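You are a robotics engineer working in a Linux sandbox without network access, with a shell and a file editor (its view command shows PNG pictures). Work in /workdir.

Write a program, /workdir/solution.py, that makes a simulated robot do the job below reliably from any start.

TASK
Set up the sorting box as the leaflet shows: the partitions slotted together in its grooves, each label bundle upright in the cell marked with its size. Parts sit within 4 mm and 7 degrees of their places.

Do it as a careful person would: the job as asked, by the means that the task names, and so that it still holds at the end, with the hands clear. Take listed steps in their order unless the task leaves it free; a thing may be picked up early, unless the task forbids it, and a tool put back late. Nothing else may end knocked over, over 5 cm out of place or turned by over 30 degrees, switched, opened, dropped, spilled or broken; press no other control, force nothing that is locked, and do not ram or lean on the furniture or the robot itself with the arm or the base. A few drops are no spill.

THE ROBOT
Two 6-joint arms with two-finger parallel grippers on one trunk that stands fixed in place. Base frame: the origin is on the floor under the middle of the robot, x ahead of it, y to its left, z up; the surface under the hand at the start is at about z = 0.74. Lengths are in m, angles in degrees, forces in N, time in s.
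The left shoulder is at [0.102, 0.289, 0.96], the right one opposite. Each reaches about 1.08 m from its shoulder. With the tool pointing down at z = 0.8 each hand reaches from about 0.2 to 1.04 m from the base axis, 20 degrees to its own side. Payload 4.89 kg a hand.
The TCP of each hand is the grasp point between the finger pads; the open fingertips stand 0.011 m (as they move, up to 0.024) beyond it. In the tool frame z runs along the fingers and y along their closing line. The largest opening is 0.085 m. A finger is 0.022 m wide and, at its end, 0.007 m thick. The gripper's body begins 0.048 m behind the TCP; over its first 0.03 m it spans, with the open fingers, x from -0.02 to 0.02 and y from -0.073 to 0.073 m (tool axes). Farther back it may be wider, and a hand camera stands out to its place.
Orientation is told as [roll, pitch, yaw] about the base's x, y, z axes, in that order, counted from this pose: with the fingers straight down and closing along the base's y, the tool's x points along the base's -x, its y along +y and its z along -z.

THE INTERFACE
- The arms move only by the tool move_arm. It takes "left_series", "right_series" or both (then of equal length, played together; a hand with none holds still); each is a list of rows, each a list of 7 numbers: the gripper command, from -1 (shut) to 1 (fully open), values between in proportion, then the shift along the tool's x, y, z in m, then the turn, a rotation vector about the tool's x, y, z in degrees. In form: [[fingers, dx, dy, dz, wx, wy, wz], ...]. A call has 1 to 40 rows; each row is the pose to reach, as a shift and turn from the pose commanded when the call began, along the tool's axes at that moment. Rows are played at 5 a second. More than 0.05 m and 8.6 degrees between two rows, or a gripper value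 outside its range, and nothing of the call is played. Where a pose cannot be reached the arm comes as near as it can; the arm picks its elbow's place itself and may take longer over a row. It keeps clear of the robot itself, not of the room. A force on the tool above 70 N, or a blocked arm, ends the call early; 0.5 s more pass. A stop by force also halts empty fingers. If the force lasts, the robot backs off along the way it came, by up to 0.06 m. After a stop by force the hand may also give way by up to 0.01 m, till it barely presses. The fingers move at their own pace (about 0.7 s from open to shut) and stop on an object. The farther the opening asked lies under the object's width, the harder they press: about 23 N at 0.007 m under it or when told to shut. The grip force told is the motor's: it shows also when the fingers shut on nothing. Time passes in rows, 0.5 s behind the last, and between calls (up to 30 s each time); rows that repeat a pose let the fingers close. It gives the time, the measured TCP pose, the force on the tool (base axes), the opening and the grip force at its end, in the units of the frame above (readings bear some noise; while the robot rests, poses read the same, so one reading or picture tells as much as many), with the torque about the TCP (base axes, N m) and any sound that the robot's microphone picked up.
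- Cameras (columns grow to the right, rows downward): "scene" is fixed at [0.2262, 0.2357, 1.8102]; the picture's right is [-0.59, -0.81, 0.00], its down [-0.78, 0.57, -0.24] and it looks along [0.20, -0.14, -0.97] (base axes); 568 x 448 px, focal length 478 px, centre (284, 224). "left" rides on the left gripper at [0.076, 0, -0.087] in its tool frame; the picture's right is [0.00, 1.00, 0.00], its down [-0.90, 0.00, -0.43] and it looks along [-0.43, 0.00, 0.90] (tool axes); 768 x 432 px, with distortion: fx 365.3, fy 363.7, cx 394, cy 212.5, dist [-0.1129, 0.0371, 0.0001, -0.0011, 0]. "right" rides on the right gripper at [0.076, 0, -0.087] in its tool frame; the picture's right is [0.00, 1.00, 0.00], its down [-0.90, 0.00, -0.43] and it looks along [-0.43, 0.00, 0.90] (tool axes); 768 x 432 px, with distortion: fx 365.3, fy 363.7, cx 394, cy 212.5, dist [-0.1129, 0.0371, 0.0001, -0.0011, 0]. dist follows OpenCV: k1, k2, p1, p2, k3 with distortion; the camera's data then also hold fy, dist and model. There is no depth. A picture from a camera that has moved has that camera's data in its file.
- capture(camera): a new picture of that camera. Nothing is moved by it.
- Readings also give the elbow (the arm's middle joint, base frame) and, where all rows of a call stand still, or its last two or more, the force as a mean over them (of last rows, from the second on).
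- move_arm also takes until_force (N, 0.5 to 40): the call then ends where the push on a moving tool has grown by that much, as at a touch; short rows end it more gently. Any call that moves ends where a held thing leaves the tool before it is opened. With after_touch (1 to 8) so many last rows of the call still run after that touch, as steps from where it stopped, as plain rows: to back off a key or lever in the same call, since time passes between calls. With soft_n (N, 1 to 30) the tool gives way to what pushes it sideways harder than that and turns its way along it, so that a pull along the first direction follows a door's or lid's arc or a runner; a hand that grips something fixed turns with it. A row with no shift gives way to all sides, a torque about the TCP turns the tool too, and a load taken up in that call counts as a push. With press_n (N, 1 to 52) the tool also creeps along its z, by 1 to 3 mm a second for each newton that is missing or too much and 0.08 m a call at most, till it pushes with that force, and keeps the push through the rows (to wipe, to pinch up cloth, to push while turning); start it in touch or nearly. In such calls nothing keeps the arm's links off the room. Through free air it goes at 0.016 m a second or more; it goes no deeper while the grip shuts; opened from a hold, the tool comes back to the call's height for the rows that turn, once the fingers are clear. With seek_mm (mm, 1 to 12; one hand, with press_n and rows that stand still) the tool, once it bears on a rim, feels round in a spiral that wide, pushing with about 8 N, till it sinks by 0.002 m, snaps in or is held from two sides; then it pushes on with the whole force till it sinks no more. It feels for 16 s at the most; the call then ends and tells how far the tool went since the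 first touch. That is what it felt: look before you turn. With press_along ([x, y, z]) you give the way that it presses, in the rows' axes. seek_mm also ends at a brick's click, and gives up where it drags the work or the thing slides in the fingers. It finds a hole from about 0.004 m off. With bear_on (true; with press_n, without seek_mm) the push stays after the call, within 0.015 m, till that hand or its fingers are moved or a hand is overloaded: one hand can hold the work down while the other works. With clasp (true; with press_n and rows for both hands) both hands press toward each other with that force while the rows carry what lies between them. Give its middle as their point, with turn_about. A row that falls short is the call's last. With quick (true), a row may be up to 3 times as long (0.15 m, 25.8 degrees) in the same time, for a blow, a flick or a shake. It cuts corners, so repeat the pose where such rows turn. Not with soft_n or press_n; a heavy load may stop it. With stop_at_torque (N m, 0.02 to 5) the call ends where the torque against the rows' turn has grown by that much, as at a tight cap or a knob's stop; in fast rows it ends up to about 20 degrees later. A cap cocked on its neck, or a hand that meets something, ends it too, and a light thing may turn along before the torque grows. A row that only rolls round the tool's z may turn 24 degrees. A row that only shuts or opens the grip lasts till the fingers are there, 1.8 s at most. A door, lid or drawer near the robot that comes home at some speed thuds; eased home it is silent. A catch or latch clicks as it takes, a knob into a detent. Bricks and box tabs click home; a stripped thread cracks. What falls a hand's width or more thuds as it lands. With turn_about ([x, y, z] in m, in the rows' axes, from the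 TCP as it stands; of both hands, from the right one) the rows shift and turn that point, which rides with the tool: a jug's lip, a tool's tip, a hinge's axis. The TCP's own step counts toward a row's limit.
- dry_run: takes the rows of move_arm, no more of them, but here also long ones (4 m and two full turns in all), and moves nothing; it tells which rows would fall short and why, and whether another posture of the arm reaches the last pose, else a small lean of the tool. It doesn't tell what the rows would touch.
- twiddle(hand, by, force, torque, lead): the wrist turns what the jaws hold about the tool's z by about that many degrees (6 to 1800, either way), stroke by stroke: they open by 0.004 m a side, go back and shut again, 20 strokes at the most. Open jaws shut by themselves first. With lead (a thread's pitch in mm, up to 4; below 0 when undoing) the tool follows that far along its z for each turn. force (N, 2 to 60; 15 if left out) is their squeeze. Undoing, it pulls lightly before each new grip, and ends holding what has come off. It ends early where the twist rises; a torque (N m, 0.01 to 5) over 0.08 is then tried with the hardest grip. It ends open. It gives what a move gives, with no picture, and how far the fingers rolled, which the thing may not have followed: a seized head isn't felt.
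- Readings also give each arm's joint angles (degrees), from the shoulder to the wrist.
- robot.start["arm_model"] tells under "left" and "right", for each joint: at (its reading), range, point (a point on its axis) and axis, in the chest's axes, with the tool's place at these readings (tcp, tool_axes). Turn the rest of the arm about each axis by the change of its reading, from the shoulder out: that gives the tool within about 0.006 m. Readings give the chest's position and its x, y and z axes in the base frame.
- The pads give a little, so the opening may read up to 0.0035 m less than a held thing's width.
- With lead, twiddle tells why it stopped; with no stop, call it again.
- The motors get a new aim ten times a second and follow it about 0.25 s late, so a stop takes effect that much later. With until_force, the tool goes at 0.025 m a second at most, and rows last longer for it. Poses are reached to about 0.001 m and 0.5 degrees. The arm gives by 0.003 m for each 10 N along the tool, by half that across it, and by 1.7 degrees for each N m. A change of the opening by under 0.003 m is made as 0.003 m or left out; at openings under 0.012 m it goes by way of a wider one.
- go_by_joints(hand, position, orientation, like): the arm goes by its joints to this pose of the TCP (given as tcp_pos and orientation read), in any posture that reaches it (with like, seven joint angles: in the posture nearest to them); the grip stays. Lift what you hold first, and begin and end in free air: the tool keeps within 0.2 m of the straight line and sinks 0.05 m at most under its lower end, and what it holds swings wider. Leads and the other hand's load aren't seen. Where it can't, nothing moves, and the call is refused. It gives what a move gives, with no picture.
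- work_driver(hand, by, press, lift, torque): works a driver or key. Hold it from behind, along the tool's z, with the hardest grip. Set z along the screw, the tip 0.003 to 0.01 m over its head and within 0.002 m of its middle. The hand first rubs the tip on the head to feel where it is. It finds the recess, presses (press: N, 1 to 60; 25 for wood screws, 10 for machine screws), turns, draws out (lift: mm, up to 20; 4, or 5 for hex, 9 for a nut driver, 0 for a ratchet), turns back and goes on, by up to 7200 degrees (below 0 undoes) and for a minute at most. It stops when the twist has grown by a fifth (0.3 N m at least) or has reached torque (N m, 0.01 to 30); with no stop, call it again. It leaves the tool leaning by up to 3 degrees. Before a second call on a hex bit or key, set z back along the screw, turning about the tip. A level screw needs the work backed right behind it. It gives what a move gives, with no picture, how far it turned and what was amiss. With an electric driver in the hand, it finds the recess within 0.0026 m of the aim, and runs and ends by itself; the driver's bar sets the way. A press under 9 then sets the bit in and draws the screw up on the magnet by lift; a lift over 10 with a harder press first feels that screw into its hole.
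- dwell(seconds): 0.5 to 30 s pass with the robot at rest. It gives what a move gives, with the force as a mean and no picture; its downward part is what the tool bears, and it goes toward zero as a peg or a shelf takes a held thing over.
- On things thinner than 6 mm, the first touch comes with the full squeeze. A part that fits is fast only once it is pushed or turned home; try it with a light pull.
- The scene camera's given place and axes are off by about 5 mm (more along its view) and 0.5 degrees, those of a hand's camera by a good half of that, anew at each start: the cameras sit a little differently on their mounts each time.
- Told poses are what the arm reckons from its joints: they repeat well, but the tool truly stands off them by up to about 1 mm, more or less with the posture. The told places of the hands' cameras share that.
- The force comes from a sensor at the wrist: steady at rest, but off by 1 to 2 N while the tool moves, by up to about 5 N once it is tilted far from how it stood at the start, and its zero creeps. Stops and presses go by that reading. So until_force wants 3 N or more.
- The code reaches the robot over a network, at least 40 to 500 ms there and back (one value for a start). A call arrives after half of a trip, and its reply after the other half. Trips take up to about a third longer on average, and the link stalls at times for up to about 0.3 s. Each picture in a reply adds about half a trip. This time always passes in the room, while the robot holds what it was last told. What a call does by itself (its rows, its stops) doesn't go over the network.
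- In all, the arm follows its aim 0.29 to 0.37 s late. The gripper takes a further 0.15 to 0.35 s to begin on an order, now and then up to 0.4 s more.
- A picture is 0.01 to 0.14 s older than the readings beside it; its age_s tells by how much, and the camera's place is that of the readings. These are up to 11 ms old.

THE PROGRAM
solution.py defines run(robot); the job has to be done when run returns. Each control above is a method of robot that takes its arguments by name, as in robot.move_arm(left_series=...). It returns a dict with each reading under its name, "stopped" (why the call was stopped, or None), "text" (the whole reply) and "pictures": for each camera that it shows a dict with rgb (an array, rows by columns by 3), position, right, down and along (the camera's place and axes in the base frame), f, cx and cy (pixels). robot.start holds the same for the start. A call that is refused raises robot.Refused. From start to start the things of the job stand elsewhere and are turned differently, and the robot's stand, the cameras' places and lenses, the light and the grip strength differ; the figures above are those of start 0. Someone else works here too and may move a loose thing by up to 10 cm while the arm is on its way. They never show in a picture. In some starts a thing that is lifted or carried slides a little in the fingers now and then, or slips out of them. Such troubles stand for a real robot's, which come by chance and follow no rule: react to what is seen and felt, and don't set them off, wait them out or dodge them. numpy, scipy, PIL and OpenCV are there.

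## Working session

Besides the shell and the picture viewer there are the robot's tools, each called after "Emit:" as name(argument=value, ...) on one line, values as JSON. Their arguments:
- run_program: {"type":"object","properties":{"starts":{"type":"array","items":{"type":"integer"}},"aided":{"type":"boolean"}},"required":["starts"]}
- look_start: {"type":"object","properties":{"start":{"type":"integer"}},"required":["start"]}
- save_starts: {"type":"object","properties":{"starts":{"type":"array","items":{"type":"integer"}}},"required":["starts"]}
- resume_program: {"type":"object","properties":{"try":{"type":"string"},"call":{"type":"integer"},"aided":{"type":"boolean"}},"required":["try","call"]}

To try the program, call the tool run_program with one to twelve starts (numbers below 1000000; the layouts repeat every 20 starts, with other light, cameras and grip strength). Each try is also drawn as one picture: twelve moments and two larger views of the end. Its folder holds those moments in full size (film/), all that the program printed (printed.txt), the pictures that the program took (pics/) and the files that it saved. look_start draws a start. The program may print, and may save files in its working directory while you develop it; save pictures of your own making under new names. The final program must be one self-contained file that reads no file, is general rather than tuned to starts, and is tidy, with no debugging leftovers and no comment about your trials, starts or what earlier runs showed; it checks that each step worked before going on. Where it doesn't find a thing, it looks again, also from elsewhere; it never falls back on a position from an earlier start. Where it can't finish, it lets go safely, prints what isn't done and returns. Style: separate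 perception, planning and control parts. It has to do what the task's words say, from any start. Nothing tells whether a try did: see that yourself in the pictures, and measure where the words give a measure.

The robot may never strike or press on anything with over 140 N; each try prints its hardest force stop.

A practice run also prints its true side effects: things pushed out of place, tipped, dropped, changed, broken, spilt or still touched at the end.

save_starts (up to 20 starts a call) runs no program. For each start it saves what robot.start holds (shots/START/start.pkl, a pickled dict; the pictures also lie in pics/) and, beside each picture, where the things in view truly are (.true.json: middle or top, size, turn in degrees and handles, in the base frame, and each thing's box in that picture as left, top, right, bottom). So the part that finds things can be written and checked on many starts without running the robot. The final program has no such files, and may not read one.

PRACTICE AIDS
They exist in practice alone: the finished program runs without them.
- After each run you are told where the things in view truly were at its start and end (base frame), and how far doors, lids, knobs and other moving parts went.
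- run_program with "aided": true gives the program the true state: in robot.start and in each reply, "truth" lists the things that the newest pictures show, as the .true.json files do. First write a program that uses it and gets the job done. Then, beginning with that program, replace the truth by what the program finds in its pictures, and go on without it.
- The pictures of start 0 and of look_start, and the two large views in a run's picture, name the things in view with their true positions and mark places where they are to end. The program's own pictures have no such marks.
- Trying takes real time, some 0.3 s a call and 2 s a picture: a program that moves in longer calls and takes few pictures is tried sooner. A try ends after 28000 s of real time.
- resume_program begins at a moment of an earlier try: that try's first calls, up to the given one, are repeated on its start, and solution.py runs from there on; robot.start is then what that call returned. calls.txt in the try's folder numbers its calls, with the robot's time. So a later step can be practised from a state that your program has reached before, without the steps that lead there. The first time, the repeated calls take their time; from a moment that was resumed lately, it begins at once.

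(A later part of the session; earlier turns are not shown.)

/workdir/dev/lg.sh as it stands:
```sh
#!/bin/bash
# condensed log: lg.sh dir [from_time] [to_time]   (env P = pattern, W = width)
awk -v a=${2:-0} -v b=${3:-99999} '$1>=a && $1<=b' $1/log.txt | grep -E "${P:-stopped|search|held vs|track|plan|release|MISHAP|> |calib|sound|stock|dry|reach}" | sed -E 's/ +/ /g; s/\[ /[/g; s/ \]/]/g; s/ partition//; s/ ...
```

Emit:
run_program(starts=[325,340,341,342,343,344,346,347])

```text
start 325: the program ran to its end; ended at 1314 s after 518 calls; force stops 0; side effects: none; picture: runs/029_start325/film.png
truly, at the start (base frame, m): long partition middle [0.555, 0.268, 0.766], turned -90.0 degrees; cross partition middle [0.48, 0.268, 0.77], turned -90.0 degrees; cross partition middle [0.405, 0.268, 0.77], turned -90.0 degrees; label bundle middle [0.36, 0.041, 0.773], turned 46.0 degrees; label bundle middle [0.598, 0.056, 0.773], turned -151.0 degrees; label bundle middle [0.589, -0.081, 0.773], turned 139.0 degrees; label bundle middle [0.365, 0.254, 0.773], turned 72.0 degrees; label bundle middle [0.433, -0.028, 0.773], turned -171.0 degrees; label bundle middle [0.358, -0.037, 0.773], turned 31.0 degrees; folded teal t-shirt middle [0.485, 0.486, 0.77], turned -89.0 degrees; sorting box middle [0.48, 0.105, 0.772], turned -90.0 degrees; folded teal t-shirt middle [0.491, 0.491, 0.75], turned -91.0 degrees; sorting board middle [0.475, 0.11, 0.749], turned -90.0 degrees; sorting box leaflet middle [0.793, 0.11, 0.873], turned -80.0 degrees; red t-shirt middle [0.635, -0.278, 0.767], its own corners (two of the hem, then the upper outer ends) [[0.724, -0.258, 0.746], [0.654, -0.199, 0.759], [0.58, -0.19, 0.755], [0.67, -0.379, 0.745]],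 the middle of its top edge [0.528, -0.245, 0.758], 24% lying open; shirt tray middle [0.52, -0.285, 0.76], turned -90.0 degrees
truly, at the end (base frame, m): long partition middle [0.479, 0.106, 0.778], turned -89.0 degrees; cross partition middle [0.48, 0.082, 0.782], turned -179.0 degrees; cross partition middle [0.479, 0.13, 0.782], turned -179.0 degrees; label bundle middle [0.497, 0.154, 0.785], turned -89.0 degrees; label bundle middle [0.497, 0.106, 0.785], turned -89.0 degrees; label bundle middle [0.499, 0.059, 0.785], turned -89.0 degrees; label bundle middle [0.461, 0.154, 0.785], turned -90.0 degrees; label bundle middle [0.462, 0.106, 0.785], turned -89.0 degrees; label bundle middle [0.462, 0.057, 0.785], turned -89.0 degrees
SABOTAGE long partition lift 0.59
Trying again: the long partition has slipped out of the fingers.
Trying again: the fingers have missed the long partition.
Trying again: the left cross partition has slipped out of the fingers.
SABOTAGE right cross partition lift 0.13
Trying again: the right cross partition has slipped out of the fingers.
All parts are in their places.
calls 518 pics 140 cpu 169

start 340: the program ran to its end; ended at 1834 s after 2106 calls; force stops 0; side effects: none; picture: runs/029_start340/film.png
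truly, at the start (base frame, m): long partition middle [0.505, 0.218, 0.766], turned -90.0 degrees; cross partition middle [0.43, 0.218, 0.77], turned -90.0 degrees; cross partition middle [0.355, 0.218, 0.77], turned -90.0 degrees; label bundle middle [0.554, 0.111, 0.773], turned -98.0 degrees; label bundle middle [0.53, 0.01, 0.773], turned -154.0 degrees; label bundle middle [0.534, -0.173, 0.773], turned -54.0 degrees; label bundle middle [0.322, 0.141, 0.773], turned 175.0 degrees; label bundle middle [0.273, -0.003, 0.77], turned -35.0 degrees; label bundle middle [0.319, -0.153, 0.773], turned 45.0 degrees; folded teal t-shirt middle [0.435, 0.436, 0.77], turned -89.0 degrees; sorting box leaflet middle [0.733, 0.048, 0.873], turned -100.0 degrees; folded teal t-shirt middle [0.441, 0.441, 0.75], turned -91.0 degrees; sorting box middle [0.43, 0.055, 0.772], turned -90.0 degrees; red t-shirt middle [0.585, -0.328, 0.767], its own corners (two of the hem, then the upper outer ends) [[0.674, -0.308, 0.746], [0.604, -0.249, 0.759], [0.53, -0.24, 0.755], [0.62, -0.429, 0.745]], the middle of its top edge [0.478, -0.295, 0.758], 24% lying open; sorting board middle [0.425, 0.06, 0.749], turned -90.0 degrees; shirt tray middle [0.47, -0.335, 0.76], turned -90.0 degrees
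truly, at the end (base frame, m): long partition middle [0.521, 0.217, 0.766], turned -90.0 degrees; cross partition middle [0.43, 0.218, 0.77], turned -90.0 degrees; cross partition middle [0.355, 0.218, 0.77], turned -90.0 degrees; label bundle middle [0.448, -0.095, 0.773], turned -180.0 degrees; label bundle middle [0.53, 0.01, 0.773], turned -154.0 degrees; label bundle middle [0.534, -0.173, 0.773], turned -54.0 degrees; label bundle middle [0.322, 0.141, 0.773], turned 175.0 degrees; label bundle middle [0.273, -0.003, 0.77], turned -35.0 degrees; label bundle middle [0.319, -0.153, 0.773], turned 45.0 degrees
SABOTAGE long partition lift 0.55
Trying again: the long partition has slipped out of the fingers.
Trying again: the fingers have missed the long partition.
Trying again: there is no room to take the long partition.
Trying again: there is no room to take the long partition.
Trying again: there is no room to take the long partition.
Trying again: there is no room to take the long partition.
Trying again: there is no room to take the long partition.
Trying again: there is no room to take the long partition.
Trying again: there is no room to take the long partition.
Trying again: there is no room to take the long partition.
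Trying again: there is no room to take the long partition.
Trying again: there is no room to take the long partition.
Trying again: there is no room to take the long partition.
Trying again: there is no room to take the long partition.
Trying again: there is no room to take the long partition.
Trying again: there is no room to take the long partition.
Trying again: there is no room to take the long partition.
Trying again: there is no room to take the long partition.
Trying again: there is no room to take the long partition.
Trying again: there is no room to take the long partition.
Trying again: there is no room to take the long partition.
Trying again: there is no room to take the long partition.
Trying again: there is no room to take the long partition.
Giving up: the long partition could not be put in.
Not in place: long partition, left cross partition, right cross partition, bundle S, bundle M, bundle L, bundle XL, bundle XXL, bundle XXXL
calls 2106 pics 202 cpu 478

start 341: the program ran to its end; ended at 986 s after 444 calls; force stops 0; side effects: none; picture: runs/029_start341/film.png
truly, at the start (base frame, m): long partition middle [0.505, 0.118, 0.766], turned -90.0 degrees; cross partition middle [0.43, 0.118, 0.77], turned -90.0 degrees; cross partition middle [0.355, 0.118, 0.77], turned -90.0 degrees; label bundle middle [0.505, -0.178, 0.773], turned -86.0 degrees; label bundle middle [0.554, -0.125, 0.773], turned 75.0 degrees; label bundle middle [0.546, -0.245, 0.773], turned -108.0 degrees; label bundle middle [0.267, -0.034, 0.769], turned 42.0 degrees; label bundle middle [0.286, -0.136, 0.773], turned -135.0 degrees; label bundle middle [0.526, -0.008, 0.773], turned 169.0 degrees; folded teal t-shirt middle [0.435, 0.336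, 0.77], turned -89.0 degrees; folded teal t-shirt middle [0.441, 0.341, 0.75], turned -91.0 degrees; sorting box middle [0.43, -0.045, 0.772], turned -90.0 degrees; sorting box leaflet middle [0.737, 0.017, 0.873], turned -98.0 degrees; red t-shirt middle [0.585, -0.428, 0.767], its own corners (two of the hem, then the upper outer ends) [[0.674, -0.408, 0.746], [0.604, -0.349, 0.759], [0.53, -0.34, 0.755], [0.62, -0.529, 0.745]], the middle of its top edge [0.478, -0.395, 0.758], 24% lying open; sorting board middle [0.425, -0.04, 0.749], turned -90.0 degrees; shirt tray middle [0.47, -0.435, 0.76], turned -90.0 degrees
truly, at the end (base frame, m): long partition middle [0.429, -0.043, 0.778], turned -90.0 degrees; cross partition middle [0.43, -0.067, 0.782], turned 0.0 degrees; cross partition middle [0.429, -0.019, 0.782], turned 0.0 degrees; label bundle middle [0.447, 0.005, 0.785], turned -90.0 degrees; label bundle middle [0.447, -0.044, 0.785], turned -90.0 degrees; label bundle middle [0.447, -0.092, 0.785], turned -90.0 degrees; label bundle middle [0.411, 0.005, 0.785], turned -88.0 degrees; label bundle middle [0.411, -0.043, 0.785], turned -89.0 degrees; label bundle middle [0.412, -0.091, 0.785], turned -87.0 degrees
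SABOTAGE long partition lift 0.45
Trying again: the long partition has slipped out of the fingers.
SABOTAGE left cross partition lift 0.19
Trying again: the left cross partition has slipped out of the fingers.
SABOTAGE bundle L lift 0.21
Trying again: the bundle L has slipped out of the fingers.
SABOTAGE bundle XL lift 0.66
Trying again: the bundle XL has slipped out of the fingers.
SABOTAGE bundle XXXL lift 0.48
Trying again: the bundle XXXL has slipped out of the fingers.
All parts are in their places.
calls 444 pics 130 cpu 150

start 342: the program ran to its end; ended at 377 s after 164 calls; force stops 0; side effects: none; picture: runs/029_start342/film.png
truly, at the start (base frame, m): long partition middle [0.605, 0.168, 0.766], turned -90.0 degrees; cross partition middle [0.53, 0.168, 0.77], turned -90.0 degrees; cross partition middle [0.455, 0.168, 0.77], turned -90.0 degrees; label bundle middle [0.702, -0.167, 0.755], turned 106.0 degrees; label bundle middle [0.534, -0.138, 0.773], turned 148.0 degrees; label bundle middle [0.626, -0.053, 0.773], turned 123.0 degrees; label bundle middle [0.39, 0.092, 0.773], turned -171.0 degrees; label bundle middle [0.648, 0.102, 0.773], turned -60.0 degrees; label bundle middle [0.346, -0.233, 0.755], turned -56.0 degrees; sorting box middle [0.53, 0.005, 0.772], turned -90.0 degrees; sorting board middle [0.525, 0.01, 0.749], turned -90.0 degrees; folded teal t-shirt middle [0.535, 0.386, 0.77], turned -89.0 degrees; yellow t-shirt middle [0.46, -0.377, 0.766], its own corners (two of the hem, then the upper outer ends) [[0.516, -0.332, 0.76], [0.513, -0.364, 0.745], [0.457, -0.349, 0.745], [0.514, -0.481, 0.745]], the middle of its top edge [0.426, -0.393, 0.748], 23% lying open; sorting box leaflet middle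 [0.811, 0.074, 0.873], turned -93.0 degrees; shirt tray middle [0.57, -0.385, 0.76], turned -90.0 degrees; folded teal t-shirt middle [0.541, 0.391, 0.75], turned -91.0 degrees
truly, at the end (base frame, m): long partition middle [0.531, 0.004, 0.778], turned -90.0 degrees; cross partition middle [0.432, -0.006, 0.77], turned -90.0 degrees; cross partition middle [0.531, 0.028, 0.782], turned 0.0 degrees; label bundle middle [0.702, -0.167, 0.755], turned 106.0 degrees; label bundle middle [0.534, -0.138, 0.773], turned 148.0 degrees; label bundle middle [0.626, -0.053, 0.773], turned 123.0 degrees; label bundle middle [0.39, 0.092, 0.773], turned -171.0 degrees; label bundle middle [0.648, 0.102, 0.773], turned -61.0 degrees; label bundle middle [0.346, -0.233, 0.755], turned -56.0 degrees
SABOTAGE long partition lift 0.56
Trying again: the long partition has slipped out of the fingers.
SABOTAGE left cross partition lift 0.42
Trying again: the left cross partition has slipped out of the fingers.
SABOTAGE right cross partition lift 0.13
Giving up: row 1 steps farther than a row can; nothing moved.
Not in place: right cross partition, bundle S, bundle M, bundle L, bundle XL, bundle XXL, bundle XXXL
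calls 164 pics 46 cpu 69

start 343: the program ran to its end; ended at 1363 s after 564 calls; force stops 0; side effects: none; picture: runs/029_start343/film.png
truly, at the start (base frame, m): long partition middle [0.505, 0.068, 0.766], turned -90.0 degrees; cross partition middle [0.43, 0.068, 0.77], turned -90.0 degrees; cross partition middle [0.355, 0.068, 0.77], turned -90.0 degrees; label bundle middle [0.515, -0.047, 0.773], turned 48.0 degrees; label bundle middle [0.247, -0.138, 0.755], turned -126.0 degrees; label bundle middle [0.435, -0.225, 0.773], turned -92.0 degrees; label bundle middle [0.539, -0.179, 0.773], turned 115.0 degrees; label bundle middle [0.458, -0.329, 0.773], turned -176.0 degrees; label bundle middle [0.286, -0.031, 0.773], turned 97.0 degrees; sorting box leaflet middle [0.742, -0.111, 0.873], turned -96.0 degrees; red t-shirt middle [0.586, -0.477, 0.767], its own corners (two of the hem, then the upper outer ends) [[0.675, -0.458, 0.746], [0.604, -0.399, 0.759], [0.53, -0.39, 0.755], [0.621, -0.579, 0.745]], the middle of its top edge [0.478, -0.445, 0.758], 24% lying open; folded teal t-shirt middle [0.435, 0.286, 0.77], turned -89.0 degrees; shirt tray middle [0.47, -0.485, 0.76], turned -90.0 degrees; folded teal t-shirt middle [0.441, 0.292, 0.75], turned -91.0 degrees; sorting box middle [0.43, -0.095, 0.772], turned -90.0 degrees; yellow t-shirt middle [0.361, -0.477, 0.766], its own corners (two of the hem, then the upper outer ends) [[0.416, -0.432, 0.76], [0.414, -0.464, 0.745], [0.357, -0.449, 0.745], [0.414, -0.581, 0.745]], the middle of its top edge [0.326, -0.493, 0.748], 23% lying open
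truly, at the end (base frame, m): long partition middle [0.431, -0.096, 0.778], turned -90.0 degrees; cross partition middle [0.431, -0.12, 0.782], turned 0.0 degrees; cross partition middle [0.431, -0.072, 0.782], turned 0.0 degrees; label bundle middle [0.449, -0.049, 0.785], turned -91.0 degrees; label bundle middle [0.449, -0.096, 0.785], turned -90.0 degrees; label bundle middle [0.449, -0.145, 0.785], turned -90.0 degrees; label bundle middle [0.413, -0.047, 0.785], turned -90.0 degrees; label bundle middle [0.412, -0.097, 0.785], turned -89.0 degrees; label bundle middle [0.413, -0.144, 0.785], turned -90.0 degrees
SABOTAGE long partition lift 0.4
Trying again: the long partition has slipped out of the fingers.
SABOTAGE left cross partition lift 0.19
Trying again: the left cross partition has slipped out of the fingers.
SABOTAGE right cross partition lift 0.25
Trying again: the right cross partition has slipped out of the fingers.
SABOTAGE bundle M lift 0.52
Trying again: the bundle M has slipped out of the fingers.
Trying again: the fingers have missed the bundle L.
All parts are in their places.
calls 564 pics 162 cpu 233

start 344: the program ran to its end; ended at 1575 s after 765 calls; force stops 0; side effects: none; picture: runs/029_start344/film.png
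truly, at the start (base frame, m): long partition middle [0.505, 0.168, 0.766], turned -90.0 degrees; cross partition middle [0.43, 0.168, 0.77], turned -90.0 degrees; cross partition middle [0.355, 0.168, 0.77], turned -90.0 degrees; label bundle middle [0.545, 0.032, 0.773], turned 156.0 degrees; label bundle middle [0.558, -0.157, 0.773], turned 108.0 degrees; label bundle middle [0.502, -0.223, 0.773], turned 72.0 degrees; label bundle middle [0.416, -0.124, 0.773], turned 89.0 degrees; label bundle middle [0.234, -0.21, 0.755], turned -69.0 degrees; label bundle middle [0.316, -0.003, 0.773], turned 59.0 degrees; red t-shirt middle [0.585, -0.378, 0.767], its own corners (two of the hem, then the upper outer ends) [[0.674, -0.358, 0.746], [0.604, -0.299, 0.759], [0.53, -0.29, 0.755], [0.62, -0.479, 0.745]], the middle of its top edge [0.478, -0.345, 0.758], 24% lying open; shirt tray middle [0.47, -0.385, 0.76], turned -90.0 degrees; sorting box middle [0.43, 0.005, 0.772], turned -90.0 degrees; yellow t-shirt middle [0.36, -0.377, 0.766], its own corners (two of the hem, then the upper outer ends) [[0.416, -0.332, 0.76], [0.413, -0.364, 0.745], [0.357, -0.349, 0.745], [0.414, -0.481, 0.745]], the middle of its top edge [0.326, -0.393, 0.748], 23% lying open; sorting box leaflet middle [0.711, 0.041, 0.873], turned -94.0 degrees; sorting board middle [0.425, 0.01, 0.749], turned -90.0 degrees; folded teal t-shirt middle [0.435, 0.386, 0.77], turned -89.0 degrees
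truly, at the end (base frame, m): long partition middle [0.527, 0.164, 0.766], turned -90.0 degrees; cross partition middle [0.43, 0.168, 0.77], turned -90.0 degrees; cross partition middle [0.355, 0.168, 0.77], turned -90.0 degrees; label bundle middle [0.351, -0.184, 0.773], turned -180.0 degrees; label bundle middle [0.558, -0.157, 0.773], turned 108.0 degrees; label bundle middle [0.502, -0.223, 0.773], turned 72.0 degrees; label bundle middle [0.416, -0.124, 0.773], turned 89.0 degrees; label bundle middle [0.234, -0.21, 0.755], turned -69.0 degrees; label bundle middle [0.316, -0.003, 0.773], turned 59.0 degrees
SABOTAGE long partition lift 0.18
Trying again: the long partition has slipped out of the fingers.
SABOTAGE bundle S lift 0.57
Trying again: the bundle S has slipped out of the fingers.
Trying again: the fingers have missed the long partition.
Trying again: there is no room to take the long partition.
Trying again: there is no room to take the long partition.
Trying again: there is no room to take the long partition.
Trying again: there is no room to take the long partition.
Trying again: there is no room to take the long partition.
Trying again: there is no room to take the long partition.
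Trying again: there is no room to take the long partition.
Trying again: there is no room to take the long partition.
Trying again: there is no room to take the long partition.
Trying again: there is no room to take the long partition.
Trying again: there is no room to take the long partition.
Trying again: there is no room to take the long partition.
Trying again: there is no room to take the long partition.
Trying again: there is no room to take the long partition.
Trying again: there is no room to take the long partition.
Trying again: there is no room to take the long partition.
Trying again: there is no room to take the long partition.
Trying again: there is no room to take the long partition.
Trying again: there is no room to take the long partition.
Trying again: there is no room to take the long partition.
Giving up: the long partition could not be put in.
Not in place: long partition, left cross partition, right cross partition, bundle S, bundle M, bundle L, bundle XL, bundle XXL, bundle XXXL
calls 765 pics 198 cpu 492

start 346: the program ran to its end; ended at 819 s after 391 calls; force stops 0; side effects: none; picture: runs/029_start346/film.png
truly, at the start (base frame, m): long partition middle [0.555, 0.168, 0.766], turned -90.0 degrees; cross partition middle [0.48, 0.168, 0.77], turned -90.0 degrees; cross partition middle [0.405, 0.168, 0.77], turned -90.0 degrees; label bundle middle [0.321, -0.032, 0.77], turned -48.0 degrees; label bundle middle [0.349, -0.16, 0.773], turned 116.0 degrees; label bundle middle [0.595, -0.018, 0.773], turned 98.0 degrees; label bundle middle [0.465, -0.104, 0.773], turned -175.0 degrees; label bundle middle [0.597, 0.118, 0.773], turned 174.0 degrees; label bundle middle [0.569, -0.175, 0.773], turned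 -1.0 degrees; red t-shirt middle [0.635, -0.378, 0.767], its own corners (two of the hem, then the upper outer ends) [[0.724, -0.358, 0.746], [0.654, -0.299, 0.759], [0.58, -0.29, 0.755], [0.67, -0.479, 0.745]], the middle of its top edge [0.528, -0.345, 0.758], 24% lying open; yellow t-shirt middle [0.41, -0.377, 0.766], its own corners (two of the hem, then the upper outer ends) [[0.466, -0.332, 0.76], [0.463, -0.364, 0.745], [0.407, -0.349, 0.745], [0.464, -0.481, 0.745]], the middle of its top edge [0.376, -0.393, 0.748], 23% lying open; shirt tray middle [0.52, -0.385, 0.76], turned -90.0 degrees; sorting box middle [0.48, 0.005, 0.772], turned -90.0 degrees; sorting board middle [0.475, 0.01, 0.749], turned -90.0 degrees; folded teal t-shirt middle [0.485, 0.386, 0.77], turned -89.0 degrees; sorting box leaflet middle [0.788, -0.016, 0.873], turned -83.0 degrees
truly, at the end (base frame, m): long partition middle [0.479, 0.006, 0.778], turned -90.0 degrees; cross partition middle [0.479, -0.018, 0.782], turned 1.0 degrees; cross partition middle [0.478, 0.03, 0.782], turned 0.0 degrees; label bundle middle [0.496, 0.055, 0.785], turned -90.0 degrees; label bundle middle [0.496, 0.006, 0.785], turned -89.0 degrees; label bundle middle [0.497, -0.042, 0.785], turned -90.0 degrees; label bundle middle [0.46, 0.054, 0.785], turned -91.0 degrees; label bundle middle [0.46, 0.006, 0.785], turned -91.0 degrees; label bundle middle [0.461, -0.042, 0.785], turned -89.0 degrees
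SABOTAGE left cross partition lift 0.45
Trying again: the left cross partition has slipped out of the fingers.
SABOTAGE right cross partition lift 0.13
Trying again: the right cross partition has slipped out of the fingers.
SABOTAGE bundle XL lift 0.65
Trying again: the bundle XL has slipped out of the fingers.
All parts are in their places.
calls 391 pics 114 cpu 111

start 347: the program ran to its end; ended at 969 s after 447 calls; force stops 0; side effects: none; picture: runs/029_start347/film.png
truly, at the start (base frame, m): long partition middle [0.555, 0.218, 0.766], turned -90.0 degrees; cross partition middle [0.48, 0.218, 0.77], turned -90.0 degrees; cross partition middle [0.405, 0.218, 0.77], turned -90.0 degrees; label bundle middle [0.345, -0.043, 0.773], turned -91.0 degrees; label bundle middle [0.572, -0.096, 0.773], turned 111.0 degrees; label bundle middle [0.4, -0.075, 0.773], turned 53.0 degrees; label bundle middle [0.353, 0.179, 0.773], turned -61.0 degrees; label bundle middle [0.366, 0.095, 0.773], turned -133.0 degrees; label bundle middle [0.556, 0.063, 0.773], turned 101.0 degrees; folded teal t-shirt middle [0.485, 0.436, 0.77], turned -89.0 degrees; folded teal t-shirt middle [0.491, 0.441, 0.75], turned -91.0 degrees; sorting box leaflet middle [0.76, 0.036, 0.873], turned -98.0 degrees; red t-shirt middle [0.635, -0.328, 0.767], its own corners (two of the hem, then the upper outer ends) [[0.724, -0.308, 0.746], [0.654, -0.249, 0.759], [0.58, -0.24, 0.755], [0.67, -0.429, 0.745]], the middle of its top edge [0.528, -0.295, 0.758], 24% lying open; sorting box middle [0.48, 0.055, 0.772], turned -90.0 degrees; shirt tray middle [0.52, -0.335, 0.76], turned -90.0 degrees; sorting board middle [0.475, 0.06, 0.749], turned -90.0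 degrees
truly, at the end (base frame, m): cross partition middle [0.48, 0.032, 0.782], turned 180.0 degrees; cross partition middle [0.481, 0.08, 0.782], turned 0.0 degrees; label bundle middle [0.499, 0.104, 0.785], turned -90.0 degrees; label bundle middle [0.499, 0.055, 0.785], turned -90.0 degrees; label bundle middle [0.498, 0.008, 0.785], turned -90.0 degrees; label bundle middle [0.463, 0.104, 0.785], turned -91.0 degrees; label bundle middle [0.462, 0.056, 0.785], turned -90.0 degrees; label bundle middle [0.463, 0.008, 0.785], turned -91.0 degrees
SABOTAGE left cross partition lift 0.18
Trying again: the left cross partition has slipped out of the fingers.
SABOTAGE right cross partition lift 0.62
Trying again: the right cross partition has slipped out of the fingers.
SABOTAGE bundle L lift 0.19
Trying again: the bundle L has slipped out of the fingers.
Trying again: the fingers have missed the bundle XXL.
All parts are in their places.
calls 447 pics 124 cpu 132
```

```bash
cd /workdir; dev/lg.sh runs/029_start340 100 420 | cut -c1-200 | head -50; dev/lg.sh runs/029_start344 100 480 | cut -c1-200 | head -50
```

```text
 115.0 MISHAP the long has slipped out of the fingers
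 115.0 > recover
 117.3 > look_round long
 136.4 search_fallen long q0.89 [504.6 215.9 762.6] [83.8 83.5 58.6] dbg3
 136.4 > fetch long
 136.4 > look_at long
 160.7 track long True seated False [161. -75.9 1.4] [110.1 0.1 -0.5] dbg4
 160.7 plan left long None
 167.5 plan right long ('grasp', '[74. 16.1 11.] [0.3 -103.1 147.2]', 34, 54, 'cost 11.3', False)
 167.5 > look_at S
 182.4 track S True seated False [-8.3 106.4 -12.1] [0.4 0. -7.5] dbg5
 182.4 > pick left S
 195.4 > set_down left
 205.3 #79 l rows 13 feel at [449.1 -95. 808.1] off [0.7 0.3 -8.3] [-0.1 -0.1 -0.2] op 29.9 F [0.5 0.4 1.2] j7 -139 STOP9 force on the tool changed by as much
 213.4 > fetch long
 213.4 > look_at long
 223.4 track long True seated False [161. -75.9 1.2] [109.9 0.1 -0.5] dbg6
 223.4 plan left long None
 229.1 plan right long ('grasp', '[-71. 16.4 -8.8] [21.6 96.9 -137.9]', 34, 54, 'cost 10.3', False)
 229.1 > pick right long
 258.4 MISHAP the fingers have missed the long
 258.4 > recover
 264.9 > survey
 298.4 search XXXL q1.01 [317.5 -152.7 772.5] [-0. -0.1 45.3]
 298.4 stock dbg7 missing []
 298.4 > fetch long
 298.4 > look_at long
 318.6 track long False seated False [162.8 -71.7 1.1] [113.8 0.4 -2.1] dbg8
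 318.6 > look_round long
 337.7 search_fallen long q1.03 [520.1 217. 749.1] [0.1 -0.1 89.8] dbg9
 337.7 plan left long None
 354.7 plan right long None
 354.7 #139 dry left hand would fall short: row 4, 5, 6, 7, 8, 9, 10, 11 (row 4: the arm would meet the robot's body; short by 0.076 m and 15.0 degrees; another
 354.7 #140 dry left hand would fall short: row 4, 5, 6, 7, 8, 9, 10, 11, 12 (row 4: the arm would meet the robot's body; short by 0.041 m and 8.0 degrees; anot
 354.7 #141 dry left hand would fall short: row 4, 5, 6, 7, 8, 9, 10, 11 (row 4: the arm would meet the robot's body; short by 0.061 m and 11.0 degrees; another
 354.7 #142 dry left hand would fall short: row 4, 5, 6, 7, 8, 9, 10, 11, 12 (row 4: the arm would meet the robot's body; short by 0.027 m and 5.0 degrees; anot
 354.7 #143 dry left hand would fall short: row 4, 5, 6, 7, 8, 9, 10, 11, 12, 13 (row 4: the arm would meet the robot's body; short by 0.052 m and 2.0 degrees; 
 354.7 #144 dry left hand would fall short: row 4, 5, 6, 7, 8, 9, 10, 11, 12, 13 (row 4: the arm would meet the robot's body; short by 0.06 m and 3.0 degrees; a
 354.7 #145 dry left hand would fall short: row 4, 5, 6, 7, 8, 9, 10, 11, 12, 13 (row 4: the arm would meet the robot's body; short by 0.046 m and 2.0 degrees; 
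 354.7 #146 dry left hand would fall short: row 4, 5, 6, 7, 8, 9, 10, 11, 12, 13 (row 4: the arm would meet the robot's body; short by 0.054 m and 2.0 degrees; 
 354.7 #148 dry left hand would fall short: row 4, 5, 6, 7, 8, 9, 10, 11 (row 4: the arm would meet the robot's body; short by 0.076 m and 5.0 degrees; another 
 354.7 #149 dry left hand would fall short: row 4, 5, 6, 7, 8, 9, 10, 11, 12 (row 4: the arm would meet the robot's body; short by 0.041 m and 2.0 degrees; anot
 354.7 #150 dry left hand would fall short: row 4, 5, 6, 7, 8, 9, 10, 11 (row 4: the arm would meet the robot's body; short by 0.059 m and 4.0 degrees; another 
 354.7 #151 dry left hand would fall short: row 4, 5, 6, 7, 8, 9, 10, 11, 12 (row 4: the arm would meet the robot's body; short by 0.027 m and 2.0 degrees; anot
 354.7 #152 dry left hand would fall short: row 4, 5, 6, 7, 8, 9, 10, 11, 12, 13 (row 4: the arm would meet the robot's body; short by 0.053 m and 9.0 degrees; 
 354.7 #153 dry left hand would fall short: row 4, 5, 6, 7, 8, 9, 10, 11, 12, 13 (row 4: the arm would meet the robot's body; short by 0.06 m and 10.0 degrees; 
 354.7 #154 dry left hand would fall short: row 4, 5, 6, 7, 8, 9, 10, 11, 12, 13 (row 4: the arm would meet the robot's body; short by 0.047 m and 8.0 degrees; 
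 354.7 #155 dry left hand would fall short: row 4, 5, 6, 7, 8, 9, 10, 11, 12, 13 (row 4: the arm would meet the robot's body; short by 0.056 m and 9.0 degrees; 
 354.7 #157 dry left hand would fall short: row 4, 5, 6, 7, 8, 9, 10, 11 (row 4: the arm would meet the robot's body; short by 0.072 m and 14.0 degrees; another
 354.7 #158 dry left hand would fall short: row 4, 5, 6, 7, 8, 9, 10, 11, 12 (row 4: the arm would meet the robot's body; short by 0.038 m and 7.0 degrees; anot
 107.5 MISHAP the long has slipped out of the fingers
 107.5 > recover
 109.7 > look_round long
 127.8 search_fallen long q1.03 [510.4 163.5 760.5] [80.8 80.7 61.1] dbg3
 127.8 > fetch long
 127.8 > look_at long
 151.5 track long True seated False [157.7 -80.4 -0.8] [106.5 0.2 -0.3] dbg4
 151.5 plan left long None
 158.4 plan right long ('grasp', '[-71. 16.6 -7.] [21.1 100.7 -134.7]', 34, 54, 'cost 8.8', False)
 158.4 > look_at S
 173.7 track S True seated False [-20.7 -97. -11.8] [0.3 0.1 65.1] dbg5
 173.7 > pick left S
 190.0 MISHAP the S has slipped out of the fingers
 190.0 > recover
 192.2 > look_round S
 211.2 search_fallen S q0.99 [535.5 38.3 772.9] [-0.2 -0.6 166.2] dbg6
 211.2 > fetch long
 211.2 > look_at long
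 225.3 track long True seated False [157.2 -80.3 -0.1] [106.7 0. -0.1] dbg7
 225.3 plan left long None
 232.1 plan right long ('grasp', '[-74. 17. 23.1] [0. -127.3 127.3]', 34, 54, 'cost 10.9', False)
 232.1 > look_at S
 249.3 track S True seated False [-16.4 -87.5 -12.4] [0.1 0.1 76.] dbg8
 249.3 > pick left S
 261.9 > set_down left
 271.1 #111 l rows 12 feel at [350.2 -183.8 808.4] off [-0.3 -0.2 -8.5] [0. 0. -0.2] op 30.0 F [0.9 -1.4 1.] j7 53 STOP8 force on the tool changed by as much
 279.1 > fetch long
 279.1 > look_at long
 285.9 track long True seated False [157.3 -80.4 -1.] [106.3 0.2 -0.5] dbg9
 285.9 plan left long None
 294.0 plan right long ('grasp', '[-71. 16.7 -6.8] [21. 101. -134.6]', 34, 54, 'cost 8.7', False)
 294.0 > pick right long
 322.7 MISHAP the fingers have missed the long
 322.7 > recover
 329.0 > survey
 363.1 search long q0.58 [523.3 169.8 749.8] [-0. 0.1 89.9]
 363.1 search long q1.00 [527. 165.5 749.3] [0.3 -0.2 89.7]
 363.1 stock dbg10 missing []
 363.1 > fetch long
 363.1 > look_at long
 386.7 track long True seated False [159. -96.8 21.7] [-179.6 0.6 0.4] dbg11
 386.7 plan left long None
 392.2 plan right long None
 392.2 MISHAP there is no room to take the long
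 392.2 > recover
 404.0 > survey
 427.9 stock dbg12 missing []
 427.9 > fetch long
 427.9 > look_at long
 443.2 track long True seated False [159. -96.5 22.3] [-179.7 0.5 0.3] dbg13
```

```bash
cd /workdir; python - <<'EOF'
import cv2,numpy as np
a=cv2.imread('runs/029_start340/dbg_006_track.jpg'); b=cv2.imread('runs/029_start340/dbg_009_fallen.jpg')[:432]; c=cv2.imread('runs/029_start344/dbg_011_track.jpg')
cv2.imwrite('tmp/m.jpg',np.vstack([a,b,c]))
EOF
P="#" W=170 dev/lg.sh runs/029_start340 240 259;  P="#" W=170 dev/lg.sh runs/029_start344 305 323; P="#|plan|MISHAP|> " W=170 dev/lg.sh runs/029_start325 100 520 | grep -E "plan|MISHAP|feel|rows 5" | head -30
```

```text
 242.3 #93 r rows 10 at [517.7 157.1 829.8] off [-0.9 2.8 1.8] [-0.1 0.1 -0.] op 54.1 F [-0.3 0. -0.4] j7 -43 
 243.7 #94 r rows 3 at [520.9 156.5 831.9] off [0.3 -0.4 -0.] [-0.1 0.1 -0.] op 54.4 F [-0.7 0.2 0.6] j7 -43 
 246.5 #95 r rows 10 feel at [520.8 156.7 809.7] off [0.1 -0.3 -0.3] [-0.1 0.1 -0.] op 54.1 F [-0.6 0.6 0.] j7 -43 
 249.7 #96 r rows 12 feel at [520.6 144.7 772.5] off [0.1 -0.2 -0.2] [-0.1 0.1 -0.] op 54.1 F [-0.7 0.4 0.] j7 -44 
 251.2 #97 r rows 3 at [520.9 144.7 773.4] off [0.3 -0.5 0.4] [-0.1 0.1 -0.] op 54.4 F [-0.2 0.2 -0.6] j7 -44 
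 253.8 #98 r rows 5 at [520.8 145.4 774.5] off [-0.1 -0.3 -1.] [-0.1 0.1 -0.] op 2.7 F [-1.1 1. 1.7] j7 -44 
 256.4 #99 r rows 5 at [520.3 145.4 773.4] off [-0.4 0.2 0.2] [-0.1 0.1 -0.] op 54.4 F [-0.4 0. 0.] j7 -44 
 258.4 #100 r rows 6 at [520.1 155.8 806.9] off [0.2 0.5 0.1] [-0. 0.1 -0.] op 54.4 F [-0.5 0. -0.6] j7 -43 
 305.9 #125 r rows 21 at [481.2 -39.9 937.8] off [0.2 1.3 1.1] [0. 0.3 -0.1] op 54.0 F [-0.7 -1.2 0.2] j7 -31 
 308.3 #126 r rows 8 at [525.5 105.1 831.1] off [-0.5 1.3 0.7] [0.2 -0.1 -0.] op 54.0 F [-0.5 -0.7 1.] j7 -46 
 311.0 #127 r rows 10 feel at [525.5 104.7 808.] off [-0.3 1.3 1.2] [0.2 -0. -0.] op 54.0 F [-0.3 -1.1 1.] j7 -46 
 314.2 #128 r rows 12 feel at [525.8 92.6 771.5] off [-0. 0.9 0.7] [0.1 -0. -0.1] op 54.0 F [0.9 -1.9 3.5] j7 -47 
 315.6 #129 r rows 3 at [525.8 92.6 773.] off [0.4 0.8 0.5] [0.2 -0.1 -0.] op 54.4 F [-0.3 -0.6 1.2] j7 -47 
 317.7 #130 r rows 5 at [526.6 93.3 775.4] off [0.4 -0.1 -2.1] [0.1 -0.2 -0.1] op 2.8 F [-1. -1.2 7.4] j7 -47 
 320.7 #131 r rows 5 at [526.6 93.3 775.4] off [0.4 -0.1 -1.8] [-0. -0.1 -0.1] op 54.4 F [-0.4 -1.2 1.1] j7 -47 
 322.7 #132 r rows 6 at [525.8 103.5 806.2] off [0.1 0.7 1.1] [-0. -0. -0.1] op 54.4 F [-0.6 -0.7 0.9] j7 -47 
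 104.5 plan left long ('grasp', '[0. 0. 44.4] [180. 0. 0.]', 3, 23, 'cost 4.0', False)
 111.1 #39 l rows 4 feel at [555.6 269.4 828.7] off [0.3 -0.2 -0.] [-0. -0.1 0.] op 23.0 F [0.3 -0.2 0.3] j7 -88 
 114.3 #40 l rows 11 feel at [555.5 269.6 793.6] off [0.5 -0.3 0.1] [-0. -0.1 0.] op 23.0 F [0.3 -0.1 -0.1] j7 -88 
 116.9 #41 l rows 5 at [555.4 269.6 793.6] off [0.4 -0.4 0.1] [0.1 -0.1 0.] op 2.9 F [0. -0.1 -0.2] j7 -88 
 124.0 MISHAP the long has slipped out of the fingers
 169.8 plan left long None
 176.0 plan right long ('grasp', '[-69. 17. 24.] [90. 0.6 -0.6]', 34, 54, 'cost 8.7', False)
 198.3 #65 r rows 12 feel at [591.6 197.7 812.3] off [-0.1 -1.1 -0.1] [0.2 0.1 0.2] op 54.4 F [-0.1 0.6 -1.4] j7 -54 
 201.4 #66 r rows 12 feel at [579.6 197.4 778.7] off [0.5 -1.2 -3.5] [0.2 0.1 0.2] op 54.0 F [-0.6 0.3 -0.4] j7 -54 STOP11 force on the tool changed by as mu
 204.8 #68 r rows 5 at [579.9 198. 780.8] off [-0.6 0.4 -3.9] [0.1 0. 0.] op 0.0 F [0.7 0.2 0.4] j7 -54 STOP3 held thing left the tool; the comma
 207.4 #69 r rows 5 at [579.8 197.9 780.7] off [0.1 0.1 0.1] [-0. -0. 0.1] op 54.0 F [0.3 0.1 -1.1] j7 -54 
 209.6 MISHAP the fingers have missed the long
 216.5 #74 r rows 5 at [591.6 198. 889.5] off [-0.2 -0.1 0.1] [-0. -0. 0.1] op 54.0 F [0.5 0.1 -1.7] j7 -54 
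 294.2 plan left long None
 312.0 plan right long ('grasp', '[-69. 17. 23.6] [0.5 -127.1 127.1]', 34, 54, 'cost 6.9', False)
 329.3 #112 r rows 11 feel at [589.6 198.9 815.] off [-1.3 0.4 -1.3] [-0.1 0. -0.] op 54.0 F [0.1 0.8 -1.3] j7 -52 
 332.7 #113 r rows 12 feel at [578.5 199.3 777.5] off [-1.3 0.7 -1.2] [-0.1 0. -0.] op 54.0 F [0.8 0.1 -1.] j7 -52 
 336.9 #115 r rows 5 at [578.9 198.9 777.4] off [-0.6 0.1 -2.1] [0.2 -0.1 0.1] op 33.8 F [2. 0.2 2.1] j7 -52 
 354.8 #120 l rows 5 at [449.7 90.3 1090.2] off [0.1 -0.2 0.2] [0. -0. -0.2] op 85.0 F [0.2 0.7 -1.] j7 -75 
 364.5 #125 l rows 11 feel at [452.4 19.6 1020.3] off [0.3 0.2 0.5] [-0.2 0.2 0.1] op 23.0 F [-0.1 0.9 -1.1] j7 18 
 367.1 #126 l rows 5 at [452.3 19.6 1020.4] off [0.3 0.1 0.3] [-0.2 0.2 0.3] op 3.2 F [-0.3 0.5 -0.8] j7 18 
 369.5 #127 r rows 5 at [519.1 -16.1 1017.] off [0.1 -0.6 0.2] [-0.1 -0.2 -0.1] op 43.9 F [0.4 -1.3 0.6] j7 -164 
 401.2 #136 l rows 8 feel at [480.4 107.2 853.6] off [-0.2 -0.2 0.3] [0.1 0. -0.1] op 2.9 F [0.1 0. -0.6] j7 -69 
 407.9 #139 l rows 12 feel at [480. 108.9 842.8] off [-0.2 0.2 0.1] [-0. -0.2 0.2] op 2.9 F [0.8 -1. -0.5] j7 -70 
 412.8 #142 l rows 7 feel at [480.1 106.2 836.7] off [-0.1 0.2 -0.3] [-0. -0.2 0.] op 2.9 F [0.1 0.1 0.3] j7 -68 
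 419.2 #145 l rows 12 feel at [480.2 106.2 809.3] off [0.1 0.4 -0.8] [-0.1 -0. -0.1] op 2.9 F [-0.1 0.7 2.6] j7 -68 
 421.4 #146 l rows 5 at [479.9 106.3 808.2] off [0.2 0. 0.4] [-0.1 -0. -0.1] op 13.0 F [0.3 0.4 -0.5] j7 -68 
 447.1 plan left left cross ('grasp', '[0. 0. 59.4] [180. 0. 0.]', 3, 9, 'cost 8.7', False)
 466.5 #169 l rows 11 feel at [366.3 255.4 806.1] off [-0.3 0.2 0.3] [0.1 -0. -0.1] op 62.3 F [0.4 0. 0.] j7 -12 
 469.0 #170 l rows 5 at [366.4 255.3 806.3] off [-0.4 0.1 0.] [0.1 -0. -0.1] op 42.1 F [0.1 0. 0.] j7 -12 
```

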